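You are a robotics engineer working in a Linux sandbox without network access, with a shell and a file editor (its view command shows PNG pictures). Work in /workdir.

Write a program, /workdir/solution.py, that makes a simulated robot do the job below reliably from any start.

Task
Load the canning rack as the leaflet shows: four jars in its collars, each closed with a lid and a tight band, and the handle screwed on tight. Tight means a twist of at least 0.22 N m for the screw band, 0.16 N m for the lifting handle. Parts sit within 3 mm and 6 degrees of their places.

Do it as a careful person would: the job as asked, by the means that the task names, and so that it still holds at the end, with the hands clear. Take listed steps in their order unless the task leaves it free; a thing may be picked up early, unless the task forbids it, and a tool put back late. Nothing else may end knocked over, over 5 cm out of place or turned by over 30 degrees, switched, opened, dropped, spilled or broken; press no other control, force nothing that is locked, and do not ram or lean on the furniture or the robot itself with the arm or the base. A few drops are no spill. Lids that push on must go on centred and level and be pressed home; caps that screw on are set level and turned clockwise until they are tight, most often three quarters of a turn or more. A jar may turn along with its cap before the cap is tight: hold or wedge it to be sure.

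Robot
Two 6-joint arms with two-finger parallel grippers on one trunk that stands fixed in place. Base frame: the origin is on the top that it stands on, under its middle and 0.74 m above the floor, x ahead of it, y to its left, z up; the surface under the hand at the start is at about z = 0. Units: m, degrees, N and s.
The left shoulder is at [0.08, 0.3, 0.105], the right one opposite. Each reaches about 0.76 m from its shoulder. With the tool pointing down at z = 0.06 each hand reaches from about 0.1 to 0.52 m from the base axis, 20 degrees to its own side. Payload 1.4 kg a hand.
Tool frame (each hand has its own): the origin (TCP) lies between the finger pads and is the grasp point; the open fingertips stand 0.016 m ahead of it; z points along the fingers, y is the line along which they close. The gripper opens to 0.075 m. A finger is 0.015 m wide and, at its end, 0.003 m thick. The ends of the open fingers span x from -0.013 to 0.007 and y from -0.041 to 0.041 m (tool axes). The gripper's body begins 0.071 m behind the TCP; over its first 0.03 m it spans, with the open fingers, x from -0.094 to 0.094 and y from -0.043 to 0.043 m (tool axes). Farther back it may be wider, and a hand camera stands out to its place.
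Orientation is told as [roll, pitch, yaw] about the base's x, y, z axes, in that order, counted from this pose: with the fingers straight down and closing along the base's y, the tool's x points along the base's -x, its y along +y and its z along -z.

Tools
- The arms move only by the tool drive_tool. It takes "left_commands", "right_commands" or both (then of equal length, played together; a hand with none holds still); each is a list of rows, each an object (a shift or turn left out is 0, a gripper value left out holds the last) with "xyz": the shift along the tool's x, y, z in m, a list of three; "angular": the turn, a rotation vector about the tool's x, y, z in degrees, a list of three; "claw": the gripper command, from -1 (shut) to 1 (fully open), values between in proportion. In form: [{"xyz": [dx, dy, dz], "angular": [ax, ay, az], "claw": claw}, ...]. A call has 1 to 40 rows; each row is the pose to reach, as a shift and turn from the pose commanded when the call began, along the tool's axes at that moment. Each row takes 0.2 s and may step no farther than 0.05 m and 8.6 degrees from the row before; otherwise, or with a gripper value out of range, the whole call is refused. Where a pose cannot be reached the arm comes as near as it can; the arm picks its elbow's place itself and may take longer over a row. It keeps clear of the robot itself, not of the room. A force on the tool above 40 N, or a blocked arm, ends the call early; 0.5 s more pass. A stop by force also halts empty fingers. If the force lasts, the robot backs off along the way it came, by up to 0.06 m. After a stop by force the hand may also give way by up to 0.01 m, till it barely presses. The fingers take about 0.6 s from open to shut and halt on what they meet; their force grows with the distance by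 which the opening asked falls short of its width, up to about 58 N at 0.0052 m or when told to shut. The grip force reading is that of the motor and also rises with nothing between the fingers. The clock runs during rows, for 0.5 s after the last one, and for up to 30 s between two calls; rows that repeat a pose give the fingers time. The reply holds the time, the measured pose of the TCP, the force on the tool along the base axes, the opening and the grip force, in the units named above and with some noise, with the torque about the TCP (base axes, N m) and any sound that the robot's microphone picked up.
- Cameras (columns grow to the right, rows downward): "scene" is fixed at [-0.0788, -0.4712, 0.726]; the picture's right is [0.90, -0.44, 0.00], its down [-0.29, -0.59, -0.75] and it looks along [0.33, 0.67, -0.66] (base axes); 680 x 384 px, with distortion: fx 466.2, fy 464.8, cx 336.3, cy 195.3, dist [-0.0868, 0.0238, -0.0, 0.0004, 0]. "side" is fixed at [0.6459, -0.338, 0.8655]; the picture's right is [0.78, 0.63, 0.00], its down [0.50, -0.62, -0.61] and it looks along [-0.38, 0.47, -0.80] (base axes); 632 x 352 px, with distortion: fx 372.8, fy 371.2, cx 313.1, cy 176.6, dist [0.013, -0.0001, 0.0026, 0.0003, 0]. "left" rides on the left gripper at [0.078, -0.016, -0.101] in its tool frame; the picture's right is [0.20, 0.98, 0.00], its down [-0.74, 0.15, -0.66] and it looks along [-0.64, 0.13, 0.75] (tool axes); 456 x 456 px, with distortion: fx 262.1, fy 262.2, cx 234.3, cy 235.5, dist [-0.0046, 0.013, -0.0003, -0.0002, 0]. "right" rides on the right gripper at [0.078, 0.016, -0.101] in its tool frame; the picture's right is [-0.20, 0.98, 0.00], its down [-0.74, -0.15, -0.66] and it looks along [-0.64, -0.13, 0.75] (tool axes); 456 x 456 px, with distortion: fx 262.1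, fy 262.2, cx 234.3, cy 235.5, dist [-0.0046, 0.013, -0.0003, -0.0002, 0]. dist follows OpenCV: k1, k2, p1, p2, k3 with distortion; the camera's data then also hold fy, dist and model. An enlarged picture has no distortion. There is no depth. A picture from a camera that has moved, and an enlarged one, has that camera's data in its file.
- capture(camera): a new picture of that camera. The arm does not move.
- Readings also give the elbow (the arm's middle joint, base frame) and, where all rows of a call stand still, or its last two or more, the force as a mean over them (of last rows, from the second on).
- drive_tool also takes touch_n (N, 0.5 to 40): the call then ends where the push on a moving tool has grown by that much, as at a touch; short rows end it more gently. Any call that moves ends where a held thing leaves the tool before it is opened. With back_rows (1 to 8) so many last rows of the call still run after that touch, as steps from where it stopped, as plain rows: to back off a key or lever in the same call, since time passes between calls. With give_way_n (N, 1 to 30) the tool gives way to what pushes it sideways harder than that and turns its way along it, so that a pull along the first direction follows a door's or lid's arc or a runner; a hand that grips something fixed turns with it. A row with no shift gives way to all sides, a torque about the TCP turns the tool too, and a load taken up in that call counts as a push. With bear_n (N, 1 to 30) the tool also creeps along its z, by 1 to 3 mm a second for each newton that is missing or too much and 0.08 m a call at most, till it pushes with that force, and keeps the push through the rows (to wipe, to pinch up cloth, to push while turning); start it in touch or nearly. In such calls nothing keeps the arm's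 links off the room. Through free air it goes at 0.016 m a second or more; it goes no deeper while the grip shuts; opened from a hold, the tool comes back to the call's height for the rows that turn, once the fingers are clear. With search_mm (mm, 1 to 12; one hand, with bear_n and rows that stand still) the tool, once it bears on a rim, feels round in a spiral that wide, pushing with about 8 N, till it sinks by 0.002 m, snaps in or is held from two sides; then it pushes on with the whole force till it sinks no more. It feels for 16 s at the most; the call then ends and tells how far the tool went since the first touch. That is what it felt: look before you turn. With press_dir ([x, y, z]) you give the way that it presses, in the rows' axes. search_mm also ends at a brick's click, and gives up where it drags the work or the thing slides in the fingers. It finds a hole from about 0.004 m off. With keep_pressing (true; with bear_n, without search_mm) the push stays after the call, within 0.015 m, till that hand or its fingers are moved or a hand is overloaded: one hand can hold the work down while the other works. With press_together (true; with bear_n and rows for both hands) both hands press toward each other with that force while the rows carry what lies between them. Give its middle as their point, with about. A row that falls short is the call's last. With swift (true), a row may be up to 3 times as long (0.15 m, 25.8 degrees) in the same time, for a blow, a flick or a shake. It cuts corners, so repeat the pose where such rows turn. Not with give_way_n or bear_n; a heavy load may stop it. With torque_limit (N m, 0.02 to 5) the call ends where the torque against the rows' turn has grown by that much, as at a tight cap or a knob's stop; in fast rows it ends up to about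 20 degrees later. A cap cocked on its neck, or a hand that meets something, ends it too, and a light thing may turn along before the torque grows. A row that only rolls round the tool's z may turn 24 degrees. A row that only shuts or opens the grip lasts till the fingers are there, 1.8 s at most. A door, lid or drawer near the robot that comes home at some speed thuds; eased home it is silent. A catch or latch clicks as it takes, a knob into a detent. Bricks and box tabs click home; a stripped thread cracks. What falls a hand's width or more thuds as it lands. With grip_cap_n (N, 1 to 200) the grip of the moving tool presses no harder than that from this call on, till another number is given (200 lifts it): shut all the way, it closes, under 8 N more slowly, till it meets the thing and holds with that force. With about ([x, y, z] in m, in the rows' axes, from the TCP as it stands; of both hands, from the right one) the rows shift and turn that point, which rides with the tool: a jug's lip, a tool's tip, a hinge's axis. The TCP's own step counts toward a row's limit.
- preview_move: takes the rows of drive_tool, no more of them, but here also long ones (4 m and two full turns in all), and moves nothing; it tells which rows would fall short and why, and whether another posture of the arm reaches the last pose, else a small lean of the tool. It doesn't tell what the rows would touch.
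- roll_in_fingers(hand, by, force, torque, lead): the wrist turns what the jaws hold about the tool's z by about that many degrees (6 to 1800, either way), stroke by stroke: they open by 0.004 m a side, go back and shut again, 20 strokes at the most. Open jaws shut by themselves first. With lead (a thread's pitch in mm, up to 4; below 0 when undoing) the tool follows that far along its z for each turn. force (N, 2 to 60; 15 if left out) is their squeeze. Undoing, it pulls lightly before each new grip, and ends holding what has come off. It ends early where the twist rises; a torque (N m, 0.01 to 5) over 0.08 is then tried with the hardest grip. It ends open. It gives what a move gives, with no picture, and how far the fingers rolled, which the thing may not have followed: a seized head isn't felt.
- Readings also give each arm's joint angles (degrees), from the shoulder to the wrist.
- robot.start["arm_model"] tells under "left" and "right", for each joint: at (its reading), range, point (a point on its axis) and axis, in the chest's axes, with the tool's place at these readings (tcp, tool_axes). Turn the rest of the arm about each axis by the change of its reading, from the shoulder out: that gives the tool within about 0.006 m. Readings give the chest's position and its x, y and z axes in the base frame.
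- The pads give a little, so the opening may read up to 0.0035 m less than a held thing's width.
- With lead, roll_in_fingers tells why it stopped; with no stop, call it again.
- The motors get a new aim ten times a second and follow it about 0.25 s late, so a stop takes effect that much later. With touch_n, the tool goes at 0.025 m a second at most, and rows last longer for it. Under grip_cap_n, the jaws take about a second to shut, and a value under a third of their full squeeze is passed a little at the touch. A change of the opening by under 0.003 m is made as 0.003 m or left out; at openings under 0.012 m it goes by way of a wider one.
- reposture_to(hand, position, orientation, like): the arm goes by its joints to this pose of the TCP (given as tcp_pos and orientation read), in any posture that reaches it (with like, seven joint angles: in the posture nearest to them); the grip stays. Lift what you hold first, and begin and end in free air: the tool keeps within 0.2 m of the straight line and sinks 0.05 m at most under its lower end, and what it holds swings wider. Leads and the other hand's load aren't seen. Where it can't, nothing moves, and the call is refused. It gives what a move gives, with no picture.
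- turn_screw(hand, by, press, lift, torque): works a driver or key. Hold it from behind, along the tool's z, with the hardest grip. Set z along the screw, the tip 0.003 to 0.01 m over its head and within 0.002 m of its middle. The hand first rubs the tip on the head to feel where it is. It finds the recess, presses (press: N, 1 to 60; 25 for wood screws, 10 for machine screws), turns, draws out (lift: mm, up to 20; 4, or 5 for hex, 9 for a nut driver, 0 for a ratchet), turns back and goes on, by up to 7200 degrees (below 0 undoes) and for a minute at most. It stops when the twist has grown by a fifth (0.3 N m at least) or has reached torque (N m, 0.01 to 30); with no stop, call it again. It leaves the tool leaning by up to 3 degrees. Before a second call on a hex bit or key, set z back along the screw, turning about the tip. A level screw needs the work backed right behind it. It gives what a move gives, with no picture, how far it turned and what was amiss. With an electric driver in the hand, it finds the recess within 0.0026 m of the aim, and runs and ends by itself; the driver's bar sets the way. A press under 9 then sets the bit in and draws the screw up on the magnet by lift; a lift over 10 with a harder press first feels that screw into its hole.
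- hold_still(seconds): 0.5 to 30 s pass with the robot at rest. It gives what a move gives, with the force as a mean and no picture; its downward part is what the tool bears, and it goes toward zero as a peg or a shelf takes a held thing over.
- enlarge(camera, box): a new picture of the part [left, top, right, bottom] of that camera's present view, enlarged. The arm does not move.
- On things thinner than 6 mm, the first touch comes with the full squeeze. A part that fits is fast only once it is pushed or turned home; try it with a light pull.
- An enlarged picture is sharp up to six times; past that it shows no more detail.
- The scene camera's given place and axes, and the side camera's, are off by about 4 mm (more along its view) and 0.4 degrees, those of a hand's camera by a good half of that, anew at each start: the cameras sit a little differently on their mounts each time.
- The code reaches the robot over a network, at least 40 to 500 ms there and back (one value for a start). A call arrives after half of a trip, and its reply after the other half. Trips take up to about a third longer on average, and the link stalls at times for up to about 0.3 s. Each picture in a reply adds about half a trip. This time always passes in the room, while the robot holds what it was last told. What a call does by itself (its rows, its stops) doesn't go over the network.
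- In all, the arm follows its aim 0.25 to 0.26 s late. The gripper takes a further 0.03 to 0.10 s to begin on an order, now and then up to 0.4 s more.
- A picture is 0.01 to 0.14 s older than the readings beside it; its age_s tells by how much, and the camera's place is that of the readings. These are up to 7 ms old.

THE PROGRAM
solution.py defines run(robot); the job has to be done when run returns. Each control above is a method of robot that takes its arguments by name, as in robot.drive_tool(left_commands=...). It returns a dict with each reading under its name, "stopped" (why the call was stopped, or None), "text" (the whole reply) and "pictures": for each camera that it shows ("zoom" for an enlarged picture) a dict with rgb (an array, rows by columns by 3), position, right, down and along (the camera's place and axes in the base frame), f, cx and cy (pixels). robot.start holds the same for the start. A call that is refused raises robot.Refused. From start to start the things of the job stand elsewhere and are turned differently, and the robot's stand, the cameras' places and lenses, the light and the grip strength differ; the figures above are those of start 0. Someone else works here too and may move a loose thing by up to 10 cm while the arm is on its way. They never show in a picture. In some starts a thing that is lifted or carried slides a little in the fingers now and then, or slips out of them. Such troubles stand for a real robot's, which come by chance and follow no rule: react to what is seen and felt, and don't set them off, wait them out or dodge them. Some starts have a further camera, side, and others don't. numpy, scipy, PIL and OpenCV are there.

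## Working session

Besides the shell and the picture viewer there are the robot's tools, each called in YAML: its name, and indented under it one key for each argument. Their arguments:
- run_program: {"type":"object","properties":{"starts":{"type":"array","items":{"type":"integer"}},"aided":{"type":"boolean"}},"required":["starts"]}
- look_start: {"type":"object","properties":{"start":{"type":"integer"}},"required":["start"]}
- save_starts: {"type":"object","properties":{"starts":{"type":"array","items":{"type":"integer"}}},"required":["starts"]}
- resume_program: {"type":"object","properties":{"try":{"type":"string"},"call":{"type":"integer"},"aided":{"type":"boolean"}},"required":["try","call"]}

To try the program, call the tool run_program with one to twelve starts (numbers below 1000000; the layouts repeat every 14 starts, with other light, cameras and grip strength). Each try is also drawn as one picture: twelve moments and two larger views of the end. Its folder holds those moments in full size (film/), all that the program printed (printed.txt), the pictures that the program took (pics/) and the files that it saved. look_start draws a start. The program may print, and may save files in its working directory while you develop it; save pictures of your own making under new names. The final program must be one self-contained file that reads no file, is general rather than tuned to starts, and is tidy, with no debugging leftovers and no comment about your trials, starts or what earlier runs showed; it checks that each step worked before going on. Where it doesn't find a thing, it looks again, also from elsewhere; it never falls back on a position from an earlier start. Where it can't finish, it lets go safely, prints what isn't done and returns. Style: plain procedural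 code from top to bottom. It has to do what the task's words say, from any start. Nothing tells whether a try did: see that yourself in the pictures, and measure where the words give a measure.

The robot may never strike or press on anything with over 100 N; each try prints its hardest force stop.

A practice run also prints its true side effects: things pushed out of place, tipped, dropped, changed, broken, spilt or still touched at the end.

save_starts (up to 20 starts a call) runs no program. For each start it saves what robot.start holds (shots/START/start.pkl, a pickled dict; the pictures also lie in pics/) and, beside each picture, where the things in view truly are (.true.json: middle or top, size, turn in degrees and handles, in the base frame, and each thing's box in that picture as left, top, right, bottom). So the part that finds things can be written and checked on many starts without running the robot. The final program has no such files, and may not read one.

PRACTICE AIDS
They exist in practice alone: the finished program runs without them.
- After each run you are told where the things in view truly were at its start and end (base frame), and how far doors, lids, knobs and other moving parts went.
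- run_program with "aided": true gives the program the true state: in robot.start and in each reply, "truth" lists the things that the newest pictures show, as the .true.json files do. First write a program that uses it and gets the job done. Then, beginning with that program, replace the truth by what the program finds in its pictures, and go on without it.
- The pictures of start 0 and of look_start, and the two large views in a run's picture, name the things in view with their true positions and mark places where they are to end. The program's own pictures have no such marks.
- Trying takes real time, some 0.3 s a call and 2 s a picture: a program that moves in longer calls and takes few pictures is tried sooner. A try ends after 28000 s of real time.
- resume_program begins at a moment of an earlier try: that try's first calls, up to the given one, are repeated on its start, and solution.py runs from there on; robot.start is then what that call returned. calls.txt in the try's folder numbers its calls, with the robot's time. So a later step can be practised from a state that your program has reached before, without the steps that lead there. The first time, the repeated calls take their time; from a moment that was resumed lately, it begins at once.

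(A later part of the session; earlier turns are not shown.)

```bash
cd /workdir; cat src/p0_head.py src/p1_kin.py
```

```text
"""Loads the canning rack as its leaflet shows: jars, lids, screw bands, then the lifting handle.

Units are metres and radians unless a name says otherwise. A pose is a pair (position, axes), the
axes being the columns of a rotation matrix. "Read" poses are those that the motors report; all
others are true poses, got from the read ones through a calibration on the rack's hole pattern.
"""
from itertools import combinations, product

import cv2
import numpy as np
from scipy import ndimage
from scipy.optimize import least_squares, linear_sum_assignment
from scipy.spatial import cKDTree
from scipy.spatial.transform import Rotation

# The robot.
HANDS = ("left", "right")
SIDE = {"left": 1, "right": -1}
BASE_X, BASE_Y = 0.06, 0.3
SHOULDER_OUT, SHOULDER_UP = 0.02, 0.105
UPPER_ARM, FOREARM, WRIST_LINK = 0.264, 0.25224, 0.0741
ELBOW_KINK = np.arctan2(0.06, 0.245)
WRIST_TO_TCP = np.array([0.044, 0.0, 0.1662])
JOINT_LOW = np.radians([-140, -42, 2, -88, -88, -118])  # a shoulder folded farther back falls over in its play
JOINT_HIGH = np.radians([140, 118, 175, 88, 88, 118])
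JOINT_STIFFNESS = np.array([160, 200, 160, 14, 12, 8.0])
SAG = np.radians([0, 1.3, 0.3, 0, 0, 0])  # how far each joint gives unread, per metre of reach
TOOL_DOWN = np.diag([-1.0, 1.0, -1.0])
CAMERA_PLACE = np.array([0.0782, -0.0162, -0.1006])
CAMERA_RIGHT = np.array([0.203, 0.9792, 0.0])
CAMERA_ALONG = np.array([-0.6425, 0.1331, 0.7546])
OPENING = 0.075
FEET = np.array([[BASE_X, side * BASE_Y + y, 0, 0.06] for side in (-1, 1) for y in (-0.07, 0, 0.07)])  # balls
UP = np.array([0.0, 0.0, 1.0])
FINGER_CORNERS = np.array([[x, y, z] for x, thick, z in (
    (0.007, 0.003, 0.016), (-0.008, 0.003, 0.016), (0.007, 0.031, -0.06), (-0.096, 0.031, -0.058)) for y in (0, thick)])

# The rack and its parts.
HOLE_PITCH, HOLE_ROWS = 0.01262, 12
PLATE_TOP, PLATE_HALF = 0.005, 0.085
COLLAR_OFFSET, COLLAR_INNER, COLLAR_OUTER, COLLAR_TOP = 0.0458, 0.0285, 0.031, 0.0245
BOSS_RADIUS, STUD_TOP = 0.01, 0.023
PEDESTAL_TOP = 0.024
RADIUS = {"collar": 0.033, "jar": 0.028, "lid": 0.0235, "band": 0.027, "fallen jar": 0.04}
HEIGHT = {"collar": 0.025, "jar": 0.064, "lid": 0.004, "band": 0.014, "fallen jar": 0.028}  # over the foot's middle
LENGTH = {"handle": 0.11, "fallen jar": 0.064}  # of the things that lie
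SEAT = {"collar": 0.0, "jar": 0.004, "lid": 0.066, "band": 0.057, "handle": 0.012}  # height of the foot when in place
THREAD_TRAVEL = 0.005
LEAST_SCORE = {"jar": 0.3, "lid": 0.45, "band": 0.4, "handle": 0.33, "fallen jar": 0.35}

# How each part is held: how high up on it, how far ahead of the TCP, the opening beforehand, force, width.
GRIPS = {"jar": {"height": 0.04, "ahead": 0.005, "opening": 0.075, "force": 25, "width": 0.0555},
         "lid": {"height": 0.002, "ahead": 0.0105, "opening": 0.066, "force": 12, "width": 0.0455},
         "band": {"height": 0.007, "ahead": 0.0095, "opening": 0.072, "force": 25, "width": 0.053},
         "handle": {"height": 0.037, "ahead": 0.006, "opening": 0.03, "force": 30, "width": 0.009},
         "knob": {"height": 0.097, "ahead": 0.001, "opening": 0.056, "force": 30, "width": 0.029}}
GRIPS["fallen jar"] = GRIPS["jar"]
HOVER = {"jar": 0.135, "lid": 0.118, "band": 0.118, "handle": 0.118, "fallen jar": 0.125}  # the TCP's height above it

# A part that has slipped from the fingers may land upside down.
TURNED = {}
for name in ("jar", "lid", "band"):
    TURNED[name], TURNED["upturned " + name] = "upturned " + name, name
    for table in (RADIUS, HEIGHT, LEAST_SCORE, GRIPS, HOVER):
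        table["upturned " + name] = table[name]
HANDLE_LENGTH, KNOB_MIDDLE, KNOB_RADIUS = LENGTH["handle"], 0.013, 0.015

# Each part is round about an axis. Its rims: height, radius, and the range of the cosine to the line of
# sight within which the rim shows. Its flanks: height and radius at both ends.
RIMS = {"jar": [(0.059, 0.0203, -0.3, 1), (0.064, 0.02, -1, 0), (0.064, 0.0235, -0.3, 1), (0.001, 0.0275, -1, -0.3),
                (0.005, 0.0255, -1, -0.2), (0.0575, 0.0203, -1, -0.3)],
        "fallen jar": [(0.001, 0.0275, -1, 0.3), (0.005, 0.0255, -1, 0), (0.064, 0.0235, -1, 0.3), (0.0575, 0.0215, -1, 0)],
        "lid": [(0.0033, 0.0235, -1, 1), (0.0043, 0.0097, -1, 1)],
        "band": [(0.014, 0.0188, -1, 1), (0.014, 0.0259, -1, 1), (0.0, 0.027, -1, -0.3)],
        "upturned jar": [(0.058, 0.0255, -1, 1), (0.062, 0.0275, -0.3, 1), (0.002, 0.023, -1, -0.6)],
        "upturned lid": [(0.002, 0.0235, -1, 1), (0.003, 0.0195, -1, 1)],
        "upturned band": [(0.014, 0.027, -1, 1), (0.014, 0.0245, -1, 1), (0.0, 0.0188, 0, 1), (0.001, 0.027, -1, -0.3)],
        "collar": [(COLLAR_TOP, COLLAR_INNER, -1, 1), (COLLAR_TOP, COLLAR_OUTER, -1, 1)],
        "handle": [(0.0, 0.009, -1, 0), (0.014, 0.009, -1, 0), (0.11, 0.008, -1, 0)],
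        "knob": [(0.0905, 0.0147, -1, 0), (0.103, 0.0147, 0, 1), (0.11, 0.0093, -1, 1)],
        "socket": [(0.0, 0.009, -1, 0), (0.014, 0.009, -1, 0.6), (0.014, 0.005, -1, 0)]}
FLANKS = {"jar": [(0.006, 0.028, 0.046, 0.028), (0.008, 0.0255, 0.045, 0.0255), (0.049, 0.025, 0.054, 0.0215)],
          "socket": [(0.001, 0.009, 0.013, 0.009), (0.018, 0.005, 0.05, 0.005)],
          "handle": [(0.001, 0.009, 0.013, 0.009), (0.018, 0.005, 0.08, 0.005), (0.085, 0.009, 0.0905, 0.0147),
                     (0.0915, 0.0147, 0.1025, 0.0147), (0.1035, 0.0147, 0.109, 0.009)]}
FLANKS["fallen jar"] = FLANKS["jar"]
FLANKS["upturned jar"] = [(0.018, 0.028, 0.058, 0.028)]


# The colours of standing parts: the colour, the rings (radius, height) that show it, and its least share of them.
COLOURS = {"jar": [("red", [(0.014, 0.055), (0.014, 0.03)], 0.4)],
           "lid": [("gold", [(0.018, 0.004), (0.015, 0.004), (0.005, 0.004)], 0.6)],
           "band": [("gold", [(0.022, 0.014), (0.023, 0.014)], 0.45)],
           "upturned jar": [("ruddy", [(0.021, 0.059), (0.012, 0.059)], 0.5)],
           "upturned lid": [("grey", [(0.014, 0.004), (0.006, 0.004)], 0.8), ("ruddy", [(0.0218, 0.002)], 0.6)],
           "upturned band": [("gold", [(0.0255, 0.014), (0.023, 0.005)], 0.45)]}

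# ---------------------------------------------------------------- geometry and kinematics

def turn(vector):
    """The rotation matrix of a rotation vector."""
    return cv2.Rodrigues(np.array(vector, float))[0]


def turn_between(a, b):
    """The rotation vector, in base axes, that takes the axes a to the axes b."""
    return Rotation.from_matrix(b @ a.T).as_rotvec()


def unit(v):
    return v / np.linalg.norm(v, axis=-1, keepdims=True)


def wrap(angle):
    return (angle + np.pi) % (2 * np.pi) - np.pi


def at_height(point, z):
    return np.array([point[0], point[1], z])


def tool_axes(yaw, lean=0.0):
    """Fingers down and closing level; the camera looks toward yaw, and lean tips the fingers that way."""
    return turn(UP * yaw) @ turn([0, -lean, 0]) @ TOOL_DOWN


def arm_base(hand):
    return np.array([BASE_X, SIDE[hand] * BASE_Y, 0.0])


def bearing(hand, point):
    """Direction and level distance of a point from the arm's base."""
    d = point[:2] - arm_base(hand)[:2]
    return np.arctan2(d[1], d[0]), np.hypot(*d)


def forward(hand, q):
    """The TCP's pose at the joint angles q (base, shoulder, elbow, wrist pitch, wrist yaw, roll)."""
    slopes = np.array([q[1], q[1] + q[2] - ELBOW_KINK, q[1] + q[2] + q[3]])
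    lengths = np.array([UPPER_ARM, FOREARM, WRIST_LINK])
    swing = turn(UP * q[0])
    wrist = swing @ [SHOULDER_OUT + lengths @ np.sin(slopes), 0, SHOULDER_UP + lengths @ np.cos(slopes)]
    axes = swing @ turn([0, slopes[2], 0]) @ turn([q[4], 0, 0]) @ turn(UP * q[5])
    return arm_base(hand) + wrist + axes @ WRIST_TO_TCP, axes


def inverse(hand, pose):
    """Joint angles for a pose, elbow up; the elbow's is below its range where the pose is too far."""
    wrist = pose[0] - pose[1] @ WRIST_TO_TCP - arm_base(hand)
    swing = np.arctan2(wrist[1], wrist[0])
    m = turn(-UP * swing) @ pose[1]
    slope = np.arctan2(m[0, 2], m[2, 2]) % (2 * np.pi)
    out = np.hypot(wrist[0], wrist[1]) - SHOULDER_OUT - WRIST_LINK * np.sin(slope)
    up = wrist[2] - SHOULDER_UP - WRIST_LINK * np.cos(slope)
    cosine = (out ** 2 + up ** 2 - UPPER_ARM ** 2 - FOREARM ** 2) / (2 * UPPER_ARM * FOREARM)
    bend = np.arccos(np.clip(cosine, -1, 1))
    shoulder = np.arctan2(out, up) - np.arctan2(FOREARM * np.sin(bend), UPPER_ARM + FOREARM * np.cos(bend))
    elbow = bend + ELBOW_KINK if cosine < 1 else 1 - cosine
    return np.array([swing, shoulder, elbow, slope - shoulder - elbow,
                     -np.arcsin(m[1, 2]), np.arctan2(m[1, 0], m[1, 1])])


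def true_pose(hand, errors, read):
    """Where the TCP truly is at a read pose. errors: six joint offsets, the base's tilt and shift."""
    position, axes = forward(hand, inverse(hand, read) + errors[:6] + SAG * bearing(hand, read[0])[1])
    tilt = turn([errors[6], errors[7], 0])
    return arm_base(hand) + errors[8:11] + tilt @ (position - arm_base(hand)), tilt @ axes


def joints_for(arm, pose):
    """The joint readings at which the TCP is truly at this pose."""
    hand, errors = arm["hand"], arm["errors"]
    tilt = turn([errors[6], errors[7], 0]).T
    level = arm_base(hand) + tilt @ (pose[0] - arm_base(hand) - errors[8:11]), tilt @ pose[1]
    q = inverse(hand, level) - errors[:6]
    return q - SAG * bearing(hand, forward(hand, q)[0])[1]


def joint_room(q):
    """How far the tightest joint is from its end; a nearly stretched elbow counts as near its end."""
    return min(np.min(q - JOINT_LOW), np.min(JOINT_HIGH - q), (q[2] - ELBOW_KINK - np.radians(12)) / 2)


def camera_mount(hand, errors):
    """The hand camera's pose in the tool frame. errors[11:] are its shift and turn on the mount."""
    mirror = np.array([1, SIDE[hand], 1])
    along = unit(CAMERA_ALONG * mirror)
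    down = unit(np.cross(along, CAMERA_RIGHT * mirror * SIDE[hand]))
    axes = np.stack([np.cross(down, along), down, along], 1)
    return CAMERA_PLACE * mirror + errors[11:14], turn(errors[14:17]) @ axes


def compose(a, b):
    return a[0] + a[1] @ b[0], a[1] @ b[1]


def invert(a):
    return -a[1].T @ a[0], a[1].T


def read_pose(reply, hand):
    angles = Rotation.from_euler("xyz", reply[hand + "_orientation"], degrees=True)
    return np.array(reply[hand + "_tcp_pos"], float), angles.as_matrix() @ TOOL_DOWN
```

```bash
cd /workdir; cat src/p2_vision.py
```

```text
# ---------------------------------------------------------------- pictures

def make_view(picture, pose):
    """A picture together with its lens and the pose of its camera."""
    lens = np.array([[picture["f"], 0, picture["cx"]], [0, picture.get("fy", picture["f"]), picture["cy"]],
                     [0, 0, 1]], float)
    return {"rgb": np.asarray(picture["rgb"], np.float32), "lens": lens, "pose": pose,
            "dist": np.array(picture.get("dist", np.zeros(5)), float)}


def fixed_view(picture):
    axes = np.stack([picture["right"], picture["down"], picture["along"]], 1)
    return make_view(picture, (np.array(picture["position"], float), Rotation.from_matrix(axes).as_matrix()))


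def project(view, points):
    """Pixel positions of points; those behind the camera or far to its side land outside the picture."""
    local = (np.asarray(points) - view["pose"][0]) @ view["pose"][1]
    depth = np.maximum(local[..., 2], 1e-6)
    x, y = np.clip(local[..., 0] / depth, -2, 2), np.clip(local[..., 1] / depth, -2, 2)
    k1, k2, p1, p2, k3 = view["dist"]
    r2 = x * x + y * y
    gain = 1 + r2 * (k1 + r2 * (k2 + r2 * k3))
    u = x * gain + 2 * p1 * x * y + p2 * (r2 + 2 * x * x)
    v = y * gain + 2 * p2 * x * y + p1 * (r2 + 2 * y * y)
    lens = view["lens"]
    return np.stack([lens[0, 0] * u + lens[0, 2], lens[1, 1] * v + lens[1, 2]], -1)


def sight_lines(view, pixels):
    flat = cv2.undistortPoints(np.asarray(pixels, float).reshape(-1, 1, 2), view["lens"], view["dist"])
    return unit(np.c_[flat.reshape(-1, 2), np.ones(len(flat))]) @ view["pose"][1].T


def on_level(view, pixels, z):
    """Where the sight lines through pixels meet the level z."""
    lines = sight_lines(view, pixels)
    return view["pose"][0] + lines * ((z - view["pose"][0][2]) / lines[:, 2])[:, None]


def sample(image, pixels):
    """The picture's values at pixel positions given as a rows by columns by 2 array."""
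    pixels = pixels.astype(np.float32)
    return cv2.remap(image, pixels[..., 0], pixels[..., 1], cv2.INTER_CUBIC, borderMode=cv2.BORDER_REPLICATE)


def in_picture(view, pixels, border=1):
    rows, columns = view["rgb"].shape[:2]
    return np.all((pixels >= border) & (pixels <= np.array([columns, rows]) - 1 - border), -1)


def level_grid(centre, half, step):
    """Points of a level square about centre: rows run along x and columns along y."""
    ticks = np.arange(-round(half / step), round(half / step) + 1) * step
    return np.asarray(centre) + np.stack(np.broadcast_arrays(ticks[:, None], ticks[None, :], 0.0), -1)


def circle(radius, count):
    angles = np.arange(count) * 2 * np.pi / count
    return radius * np.stack([np.cos(angles), np.sin(angles), 0 * angles], 1)


# ---------------------------------------------------------------- the rack's holes

def find_holes(view, centre, half):
    """Pixel positions of dark dots of the holes' size on the level of the rack's plate."""
    step = 0.0005
    grid = level_grid(at_height(centre, PLATE_TOP), half, step)
    pixels = project(view, grid)
    grey = np.maximum(sample(view["rgb"], pixels).mean(2), 0) + 8
    shade = np.log(grey)
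    smooth = cv2.GaussianBlur(shade, (0, 0), 2.2)
    blob = cv2.GaussianBlur(shade, (0, 0), 5.8) - cv2.GaussianBlur(shade, (0, 0), 2.9)
    inside = ndimage.minimum_filter(in_picture(view, pixels), 17, mode="constant")
    inside[:10], inside[-10:], inside[:, :10], inside[:, -10:] = False, False, False, False
    ring = np.round(circle(8.5, 12)).astype(int)
    down, across = np.mgrid[-7:8, -7:8]
    dots = []
    for row, column in zip(*np.nonzero((blob == ndimage.maximum_filter(blob, 9)) & (blob > 0.05) & inside)):
        around = np.sort(smooth[row + ring[:, 0], column + ring[:, 1]])
        if around[0] - smooth[row, column] < 0.3:
            continue
        light, dark = np.exp(around[3]), np.exp(smooth[row, column])
        patch = grey[row - 7:row + 8, column - 7:column + 8]
        weight = np.clip(0.75 - (patch - dark) / (light - dark), 0, 0.5) * (np.hypot(down, across) < 7.2)
        shift = np.array([(weight * down).sum(), (weight * across).sum(), 0]) / weight.sum()
        dots.append(grid[row, column] + shift * step)
    return project(view, np.array(dots).reshape(-1, 3))


def grow_lattice(points, seed, side):
    """Number the points that lie on the square lattice through seed with this side, growing outward."""
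    mapping = np.array([[side[0], -side[1], seed[0]], [side[1], side[0], seed[1]], [0, 0, 1]])
    for reach, slack in ((1.5, 0.2), (2.5, 0.2), (4, 0.2), (6, 0.2), (9, 0.17), (16, 0.14), (16, 0.1)):
        exact = cv2.perspectiveTransform(points[None], np.linalg.inv(mapping))[0]
        index = np.round(exact)
        good = (np.hypot(*(exact - index).T) < slack) & (np.hypot(*index.T) < reach)
        design = np.c_[index[good], np.ones(good.sum())]
        if good.sum() < 3 or np.linalg.matrix_rank(design) < 3:
            return np.zeros(len(points), bool), index
        mapping = np.vstack([np.linalg.lstsq(design, points[good], rcond=None)[0].T, [0, 0, 1]])
        if good.sum() >= 14 and np.linalg.svd(index[good] - index[good].mean(0))[1][1] > 4:
            mapping = cv2.findHomography(index[good], points[good])[0]
        if mapping is None or abs(np.linalg.det(mapping)) < 1e-9:
            return np.zeros(len(points), bool), index
    return good, index


def hole_is_hidden(places, eye):
    """Whether holes (in the rack's frame) are missing or hidden from the eye by the boss or a collar."""
    hidden = (np.abs(places[:, :2]).max(1) > HOLE_PITCH * HOLE_ROWS / 2) | (np.hypot(*places[:, :2].T) < BOSS_RADIUS)
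    at_rim = places + (eye - places) * (COLLAR_TOP - PLATE_TOP) / (eye[2] - PLATE_TOP)
    for collar in collar_places((np.zeros(3), np.eye(3))):
        foot, rim = np.hypot(*(places - collar)[:, :2].T), np.hypot(*(at_rim - collar)[:, :2].T)
        hidden |= (np.minimum(foot, rim) < COLLAR_OUTER) & (np.maximum(foot, rim) > COLLAR_INNER)
    return hidden


def collar_places(rack):
    corners = np.array([[1, 1, 0], [-1, 1, 0], [-1, -1, 0], [1, -1, 0]]) * COLLAR_OFFSET
    return rack[0] + corners @ rack[1].T


def solve_camera(view, points, pixels, guess):
    """The camera pose that sees points at pixels, and the median error in pixels."""
    shift, axes = invert(guess)
    spin, shift = cv2.Rodrigues(axes)[0], shift.reshape(3, 1).copy()
    keep = np.ones(len(points), bool)
    for _ in range(3):
        _, spin, shift = cv2.solvePnP(points[keep], pixels[keep], view["lens"], view["dist"], spin, shift, True)
        pose = invert((shift.ravel(), turn(spin.ravel())))
        error = np.hypot(*(project({**view, "pose": pose}, points) - pixels).T)
        keep = error < max(3 * np.median(error), 0.15)
    return pose, np.median(error)


def sight_rack(view, centre, half, known=None, trusted=True):
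    """The rack's pose as this view has it, from the holes near centre; None if they do not tell.

    The pose has all six freedoms, so that it shows the error of the camera's pose as well. An earlier
    pose settles which of the four like sides is which and, if trusted, a count of the rows left in doubt.
    """
    pixels = find_holes(view, centre, half)
    if len(pixels) < 10:
        return None
    points = on_level(view, pixels, PLATE_TOP)[:, :2]
    gaps, near = cKDTree(points).query(points, 4)
    misfit = np.abs(gaps[:, 1:3] / HOLE_PITCH - 1).max(1)
    seeds = np.argsort(misfit + 0.1 * np.abs(gaps[:, 3] / HOLE_PITCH - 1))[:12]
    good, index = max((grow_lattice(points, points[k], points[near[k, 1]] - points[k]) for k in seeds),
                      key=lambda fit: fit[0].sum())
    if good.sum() < 10:
        return None
    points, pixels = points[good], pixels[good]
    lattice = np.c_[index[good] * HOLE_PITCH, np.full(len(points), PLATE_TOP)]
    affine = np.linalg.lstsq(np.c_[lattice[:, :2], np.ones(len(points))], points, rcond=None)[0]
    rough = at_height(affine[2], 0), turn(UP * np.arctan2(affine[0, 1], affine[0, 0]))
    eye, error = solve_camera(view, lattice, pixels, compose(invert(rough), view["pose"]))
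    found = compose(view["pose"], invert(eye))
    if error > 0.6 or found[1][2, 2] < np.cos(np.radians(12)) or abs(found[0][2]) > 0.04:
        return None
    choices = []
    for i in np.arange(-HOLE_ROWS, HOLE_ROWS) + 0.5:
        for j in np.arange(-HOLE_ROWS, HOLE_ROWS) + 0.5:
            middle = np.array([i, j, 0]) * HOLE_PITCH
            if (np.abs(lattice - middle).max(1) > HOLE_PITCH * HOLE_ROWS / 2).sum() > 3:
                continue
            place = found[0] + found[1] @ middle
            misses = hole_is_hidden(lattice - middle, eye[0] - middle).sum()
            moved = known is None or not trusted or np.hypot(*(place - known[0])[:2]) > HOLE_PITCH / 2
            choices.append((misses + 3.5 * moved, misses, place))
    choices.sort(key=lambda choice: choice[0])
    if not choices or choices[0][1] > 0.15 * len(lattice) or (choices[1:] and choices[1][0] - choices[0][0] < 3):
        return None
    quarters = [found[1] @ turn(UP * k * np.pi / 2) for k in range(4)]
    axes = max(quarters, key=lambda m: m[:, 0] @ (np.eye(3) if known is None else known[1])[:, 0])
    return choices[0][2], axes


def levelled(pose):
    return at_height(pose[0], 0), turn(UP * np.arctan2(pose[1][1, 0] - pose[1][0, 1], pose[1][0, 0] + pose[1][1, 1]))



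# ---------------------------------------------------------------- outlines

def edges_of(view):
    """The picture's thin edges, as unit vectors at twice the angle of their normals; faint ones shorter."""
    if "edges" not in view:
        blur = np.clip(view["lens"][0, 0] / 350, 1.0, 2.2)
        shade = cv2.GaussianBlur(np.log(view["rgb"] + 20), (0, 0), blur)
        slope = cv2.Sobel(shade, -1, 1, 0, scale=blur / 8) + 1j * cv2.Sobel(shade, -1, 0, 1, scale=blur / 8)
        doubled = (slope ** 2).sum(2)
        size, normal = np.sqrt(np.abs(doubled)), np.exp(0.5j * np.angle(doubled))
        pixels = np.dstack(np.meshgrid(np.arange(size.shape[1]), np.arange(size.shape[0])))
        across = np.dstack([normal.real, normal.imag])
        ridge = (size >= sample(size, pixels + across)) & (size > sample(size, pixels - across))
        edges = normal ** 2 * ridge * np.clip(size / 0.06, 0, 1) * np.abs(across).max(2) ** -1
        view["edges"] = np.dstack([edges.real, edges.imag]).astype(np.float32)
    return view["edges"]


def edge_support(view, points, tangents, slack):
    """For each point of an outline: about 1 if an edge runs along it within slack pixels, else about 0."""
    field = cv2.GaussianBlur(edges_of(view), (0, 0), slack) * np.float32(np.sqrt(2 * np.pi) * slack)
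    pixels = project(view, points)
    way = project(view, points + 1e-4 * tangents) - pixels
    doubled = np.exp(2j * np.arctan2(way[..., 0], -way[..., 1]))
    found = np.stack([ndimage.map_coordinates(field[..., k], [pixels[..., 1], pixels[..., 0]], order=1) for k in (0, 1)])
    return np.clip(found[0] * doubled.real + found[1] * doubled.imag, -1, 1)


def outline(kind, places, axes, eye):
    """Points and tangents of the outline that a part shows the eye, for arrays of its place and axis."""
    angles = (np.arange(32) + 0.5) * np.pi / 16
    marks = [(height, radius, np.cos(angle), np.sin(angle), 0, 0) for height, radius, low, high in RIMS[kind]
             for angle in angles[::1 if radius > 0.012 else 2] if low <= np.cos(angle) <= high]
    for low, first, high, last in FLANKS.get(kind, []):
        marks += [(low + part * (high - low), first + part * (last - first), 0, side, 1, (last - first) / (high - low))
                  for part in np.linspace(0, 1, int((high - low) / 0.006) + 3) for side in (-1, 1)]
    height, radius, cosine, sine, flank, slope = np.array(marks).T[..., None]
    axes = np.asarray(axes)[..., None, :]
    middles = np.asarray(places)[..., None, :] + height * axes
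    along = ((middles - eye) * axes).sum(-1, keepdims=True)
    off = middles - eye - along * axes
    grazing = np.clip((slope * along - radius) / np.linalg.norm(off, axis=-1, keepdims=True), -1, 1)
    cosine, sine = np.where(flank, grazing, cosine), np.where(flank, sine * np.sqrt(1 - grazing ** 2), sine)
    outward = cosine * unit(off) + sine * np.cross(axes, unit(off))
    return middles + radius * outward, np.where(flank, axes + slope * outward, np.cross(axes, outward))


def hand_mask(view):
    """Which pixels of a hand camera's picture show the hand itself or what it holds."""
    if "mask" not in view:
        mask = np.zeros(view["rgb"].shape[:2], np.uint8)
        own = {**view, "pose": camera_mount(view["hand"], np.zeros(17))}
        half = view["opening"] / 2
        corners = [(FINGER_CORNERS + [0, half, 0]) * [1, side, 1] for side in (-1, 1)]
        corners.append(np.array([[x, y, -0.058] for x in (0.007, -0.5) for y in (-0.1, 0.1)] + [[0.007, 0, -0.09]]))
        if view["held"]:
            corners.append(outline(view["held"]["kind"], view["held"]["place"], view["held"]["axis"], own["pose"][0])[0])
        for each in corners:
            cv2.fillConvexPoly(mask, cv2.convexHull(project(own, each).astype(np.int32)), 1)
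        view["mask"] = ndimage.distance_transform_edt(mask == 0) < 0.04 * view["lens"][0, 0]
    return view["mask"]


def lookup(view, image, points):
    """An image's values at the pixels where the view has these points; zero outside the picture."""
    pixels = project(view, points)
    return ndimage.map_coordinates(image, [pixels[..., 1] + 0.5, pixels[..., 0] + 0.5], order=0, prefilter=False)


def outline_score(view, kind, places, axes, slack):
    """The mean support of a part's outline; what the view cannot see of it counts for nothing."""
    points, tangents = outline(kind, places, axes, view["pose"][0])
    return (edge_support(view, points, tangents, slack) * lookup(view, ~hand_mask(view), points)).mean(-1)


def climb(score, count, pixels, least_slack=1.0):
    """The values, count of them, at which score(values, slack) is highest, and that score.

    The search goes from coarse to fine; a value of one stands for a move of about that many pixels.
    """
    ticks = np.stack(np.meshgrid(*[np.arange(-2, 3)] * count), -1).reshape(-1, count)
    values, scale = np.zeros(count), 1.0
    while scale * pixels > 0.15 * least_slack:
        scores = score(values + scale * ticks, max(least_slack, 1.2 * scale * pixels))
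        values = values + scale * ticks[scores.argmax()]
        scale /= 2
    return values, scores.max()


def fit_part(view, part, shifts=np.eye(3)[:2], depth=False, swings=(), pivot=0.0, doubt=0.004):
    """The part fitted to the view from a guess that is off by doubt at most, with its score.

    It may move along shifts, with depth also toward the camera, and swing about the point pivot up its axis.
    """
    kind, axis = part["kind"], part["axis"]
    sight = part["place"] + axis * RIMS[kind][0][0] - view["pose"][0]
    pixel = np.linalg.norm(sight) / view["lens"][0, 0]
    step = max(1.5 * pixel, doubt / 4)
    shifts = np.array([step * shift for shift in shifts] + [0.012 * sight] * depth).reshape(-1, 3)
    swings = np.reshape(swings, (-1, 3)) * step / 0.05

    def placed(values):
        turned = unit(axis + values[..., len(shifts):] @ swings)
        return part["place"] + values[..., :len(shifts)] @ shifts + (axis - turned) * pivot, turned

    values, score = climb(lambda values, slack: outline_score(view, kind, *placed(values), slack),
                          len(shifts) + len(swings), step / pixel, max(1.0, 0.0003 / pixel))
    return {**part, **dict(zip(("place", "axis"), placed(values))), "score": score}


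def fit_resting(view, part, depth=False):
    """fit_part for a part that stands or lies on something level."""
    if part["axis"][2] > 0.5:
        return fit_part(view, part, depth=depth)
    return fit_part(view, part, swings=np.cross(UP, part["axis"]), pivot=LENGTH[part["kind"]] / 2)


def fit_closely(view, part):
    """fit_resting for a part seen from close by, which may prove to be the other way up or, if flat, on another level."""
    kind, eye = part["kind"], view["pose"][0]
    fits = [fit_resting(view, {**part, "kind": each}, depth) for each in (kind, TURNED.get(kind)) if each
            for depth in (False, True)[:1 + kind.endswith(("lid", "band"))]]
    if kind == "lid":
        sight = fits[1]["place"] - eye
        fits.append(fit_resting(view, {**part, "place": eye - sight * eye[2] / sight[2]}))
    return max(fits, key=lambda fit: fit["score"] * (1 if fit["kind"] in SEAT else 0.85))


def fit_held(view, part, closing):
    """fit_part for a round part that may have slid between the fingers or, if flat, tipped about their line."""
    level, height, flat = unit(np.cross(closing, UP)), GRIPS[part["kind"]]["height"], part["kind"] != "jar"
    ahead, down, tip = np.mgrid[-0.008:0.009:0.002, -0.004:0.021:0.002, -0.4 * flat:0.4 * flat + 0.01:0.08].reshape(3, -1, 1)
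    axes = unit(part["axis"] + tip * level)
    places = part["place"] + ahead * level - down * UP + (part["axis"] - axes) * height
    scores = outline_score(view, part["kind"], places, axes, 5) - (np.abs(ahead) + np.abs(down) + 0.04 * np.abs(tip))[:, 0]
    slid = max((fit_part(view, {**part, "place": places[k], "axis": axes[k]}, depth=True, swings=[level] * flat, pivot=height)
                for k in np.argsort(-scores)[:2]), key=lambda fit: fit["score"])
    plain = fit_part(view, part, depth=True)
    return slid if slid["score"] > plain["score"] + (0.12 if flat else 0.04) else plain


def fit_knob(view, handle, shifts, doubt=0.01):
    """The handle, seen from its top, shifted to where the view has its knob."""
    return {**fit_part(view, {**handle, "kind": "knob"}, shifts, doubt=doubt), "kind": "handle"}


def fit_socket(view, handle, swings):
    """The handle, seen from its top, swung about its knob to where the view has its socket."""
    length = HANDLE_LENGTH - KNOB_MIDDLE
    axes = unit(handle["axis"] + np.mgrid[-0.024:0.024:0.0005, -0.005:0.005:0.0005].reshape(2, -1).T @ swings / length)
    places = handle["place"] + (handle["axis"] - axes) * length
    best = outline_score(view, "socket", places, axes, 1.5).argmax()
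    guess = {**handle, "kind": "socket", "place": places[best], "axis": axes[best]}
    return {**fit_part(view, guess, [], False, swings / 4, length, 0), "kind": "handle"}


def upright(kind, place):
    return {"kind": kind, "place": np.asarray(place, float), "axis": UP}


# ---------------------------------------------------------------- colours and finding parts

def chroma_of(view):
    """Log ratios of red to green and of green to blue."""
    shade = np.log(cv2.GaussianBlur(view["rgb"], (0, 0), 1.2) + 8)
    return shade[..., :2] - shade[..., 1:]


def bench_chroma(views):
    """The commonest warm chroma in these views, which is the bench's."""
    chroma = np.concatenate([chroma_of(view)[~hand_mask(view)][::7] for view in views])
    counts, first, second = np.histogram2d(*chroma.T, [np.arange(0, 0.6, 0.01), np.arange(0.18, 1, 0.01)])
    row, column = np.unravel_index(ndimage.gaussian_filter(counts, 3).argmax(), counts.shape)
    return np.array([first[row], second[column]]) + 0.005


def colours_of(view, bench):
    """Masks of the colours that tell the parts apart, judged against the bench's chroma."""
    red, yellow = np.moveaxis(chroma_of(view) - bench, 2, 0)
    hue = red - 0.35 * yellow
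    grey = cv2.GaussianBlur(view["rgb"].mean(2), (0, 0), 1.2)
    free = ~hand_mask(view)
    glare = view["rgb"][..., 0] > 238
    wood = free & (hue < 0.08) & (hue > -0.07 - 0.07 * glare) & (yellow > -0.1) & (yellow < 0.45)
    light = np.median(grey[wood]) if wood.any() else 128
    return {"wood": wood & (grey > 0.25 * light), "red": free & (hue > 0.25), "ruddy": free & (hue > 0.12),
            "gold": free & (hue < -0.065) & (yellow > -0.2), "dark": free & (grey < 0.5 * light) & (yellow < 0.05),
            "grey": free & (yellow < -0.12) & (hue < 0.1)}


def share(view, mask, places, offsets):
    """For each place, the share of the points at these offsets from it that have the mask's colour."""
    return lookup(view, mask, np.asarray(places)[..., None, :] + offsets).mean(-1)


def has_colour(view, colours, kind, places):
    """Whether a standing part of this kind at each of these places fits the colours that the view has there."""
    return np.all([share(view, colours[name], places, np.concatenate([circle(radius, 8) + UP * z for radius, z in rings])) > least
                   for name, rings, least in COLOURS[kind]], 0)


def level_places(view, z, stride):
    """Points of the level z behind every stride-th pixel, up to 65 degrees off the vertical."""
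    rows, columns = np.nonzero(~hand_mask(view)[::stride, ::stride])
    lines = sight_lines(view, stride * np.c_[columns, rows])
    lines = lines[lines[:, 2] < -np.cos(np.radians(65))]
    return view["pose"][0] + lines * ((z - view["pose"][0][2]) / lines[:, 2:])


def best_fits(view, kind, places, axes):
    """Fits from the best of these guesses that lie apart from each other."""
    found = []
    scores = outline_score(view, kind, places, axes, 1.6) if len(places) else np.zeros(0)
    while len(scores) and scores.max() > 0.225 and len(found) < 8:
        best = scores.argmax()
        found.append(fit_resting(view, {"kind": kind, "place": places[best], "axis": axes[best]}))
        scores[np.linalg.norm(places - places[best], axis=1) < LENGTH.get(kind, 0.015) + 0.02] = 0
    return [part for part in found if part["score"] > LEAST_SCORE[kind]]


def find_round_parts(view, colours, kinds):
    found = []
    for kind, z in [(kind, 0) for kind in kinds] + [("lid", PEDESTAL_TOP)] * ("lid" in kinds):
        top = UP * RIMS[kind][0][0]
        places = level_places(view, z + top[2], 2) - top
        places = places[has_colour(view, colours, kind, places)]
        if z:  # a pedestal's foot shows beside the lid
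            places = places[share(view, colours["wood"], places - UP * z, circle(0.038, 24)) < 0.85]
        found += best_fits(view, kind, places, np.tile(UP, (len(places), 1)))
    return found


def find_fallen_jars(view, colours, standing):
    """Jars that lie on their sides, away from the parts that are clearly seen standing."""
    middles = np.unique(np.round(level_places(view, RADIUS["jar"], 2) / 0.002) * 0.002, axis=0)
    middles = middles[share(view, colours["ruddy"], middles, circle(0.019, 10)) > 0.85]
    for part in standing:
        middles = middles[(np.hypot(*(middles - part["place"])[:, :2].T) > 0.045) | (part["score"] < 0.5)]
    middles = middles[::len(middles) // 300 + 1]
    axes = np.tile(circle(1, 48), (len(middles), 1))
    return best_fits(view, "fallen jar", np.repeat(middles, 48, 0) - axes * LENGTH["fallen jar"] / 2, axes)


def colours_along(view, colours, sockets, axes):
    """For lying handles: the shares of grey and of dark along the shaft, and of bench on either side of it."""
    shaft = np.linspace(0.005, 0.075, 8)[:, None] * axes[..., None, :]
    aside = 0.015 * np.cross(UP, axes)[..., None, :]
    return [share(view, colours[name], sockets, shaft + side * aside)
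            for name, side in (("grey", 0), ("dark", 0), ("wood", -1), ("wood", 1))]


def find_handle(view, colours):
    """The handle lies on its black knob and its socket; its axis runs from the socket to the knob."""
    knobs = level_places(view, KNOB_RADIUS, 3)
    knobs = knobs[(share(view, colours["dark"], knobs, circle(0.007, 8)) > 0.7)
                  & (share(view, colours["dark"], knobs, circle(0.026, 12)) < 0.55)]
    axes = unit(circle(1, 120) + UP * 0.06)
    sockets = knobs[:, None] - axes * (HANDLE_LENGTH - KNOB_MIDDLE)
    grey, _, *sides = colours_along(view, colours, sockets, axes)
    fitting = (grey > 0.6) & (np.add(*sides) > 0.6)
    found = []
    for handle in best_fits(view, "handle", sockets[fitting], np.broadcast_to(axes, sockets.shape)[fitting]):
        _, dark, *sides = colours_along(view, colours, handle["place"], handle["axis"])
        if handle["score"] > 0.55 or (dark < 0.3 and min(sides) > 0.2):
            found.append(handle)
    return found
```

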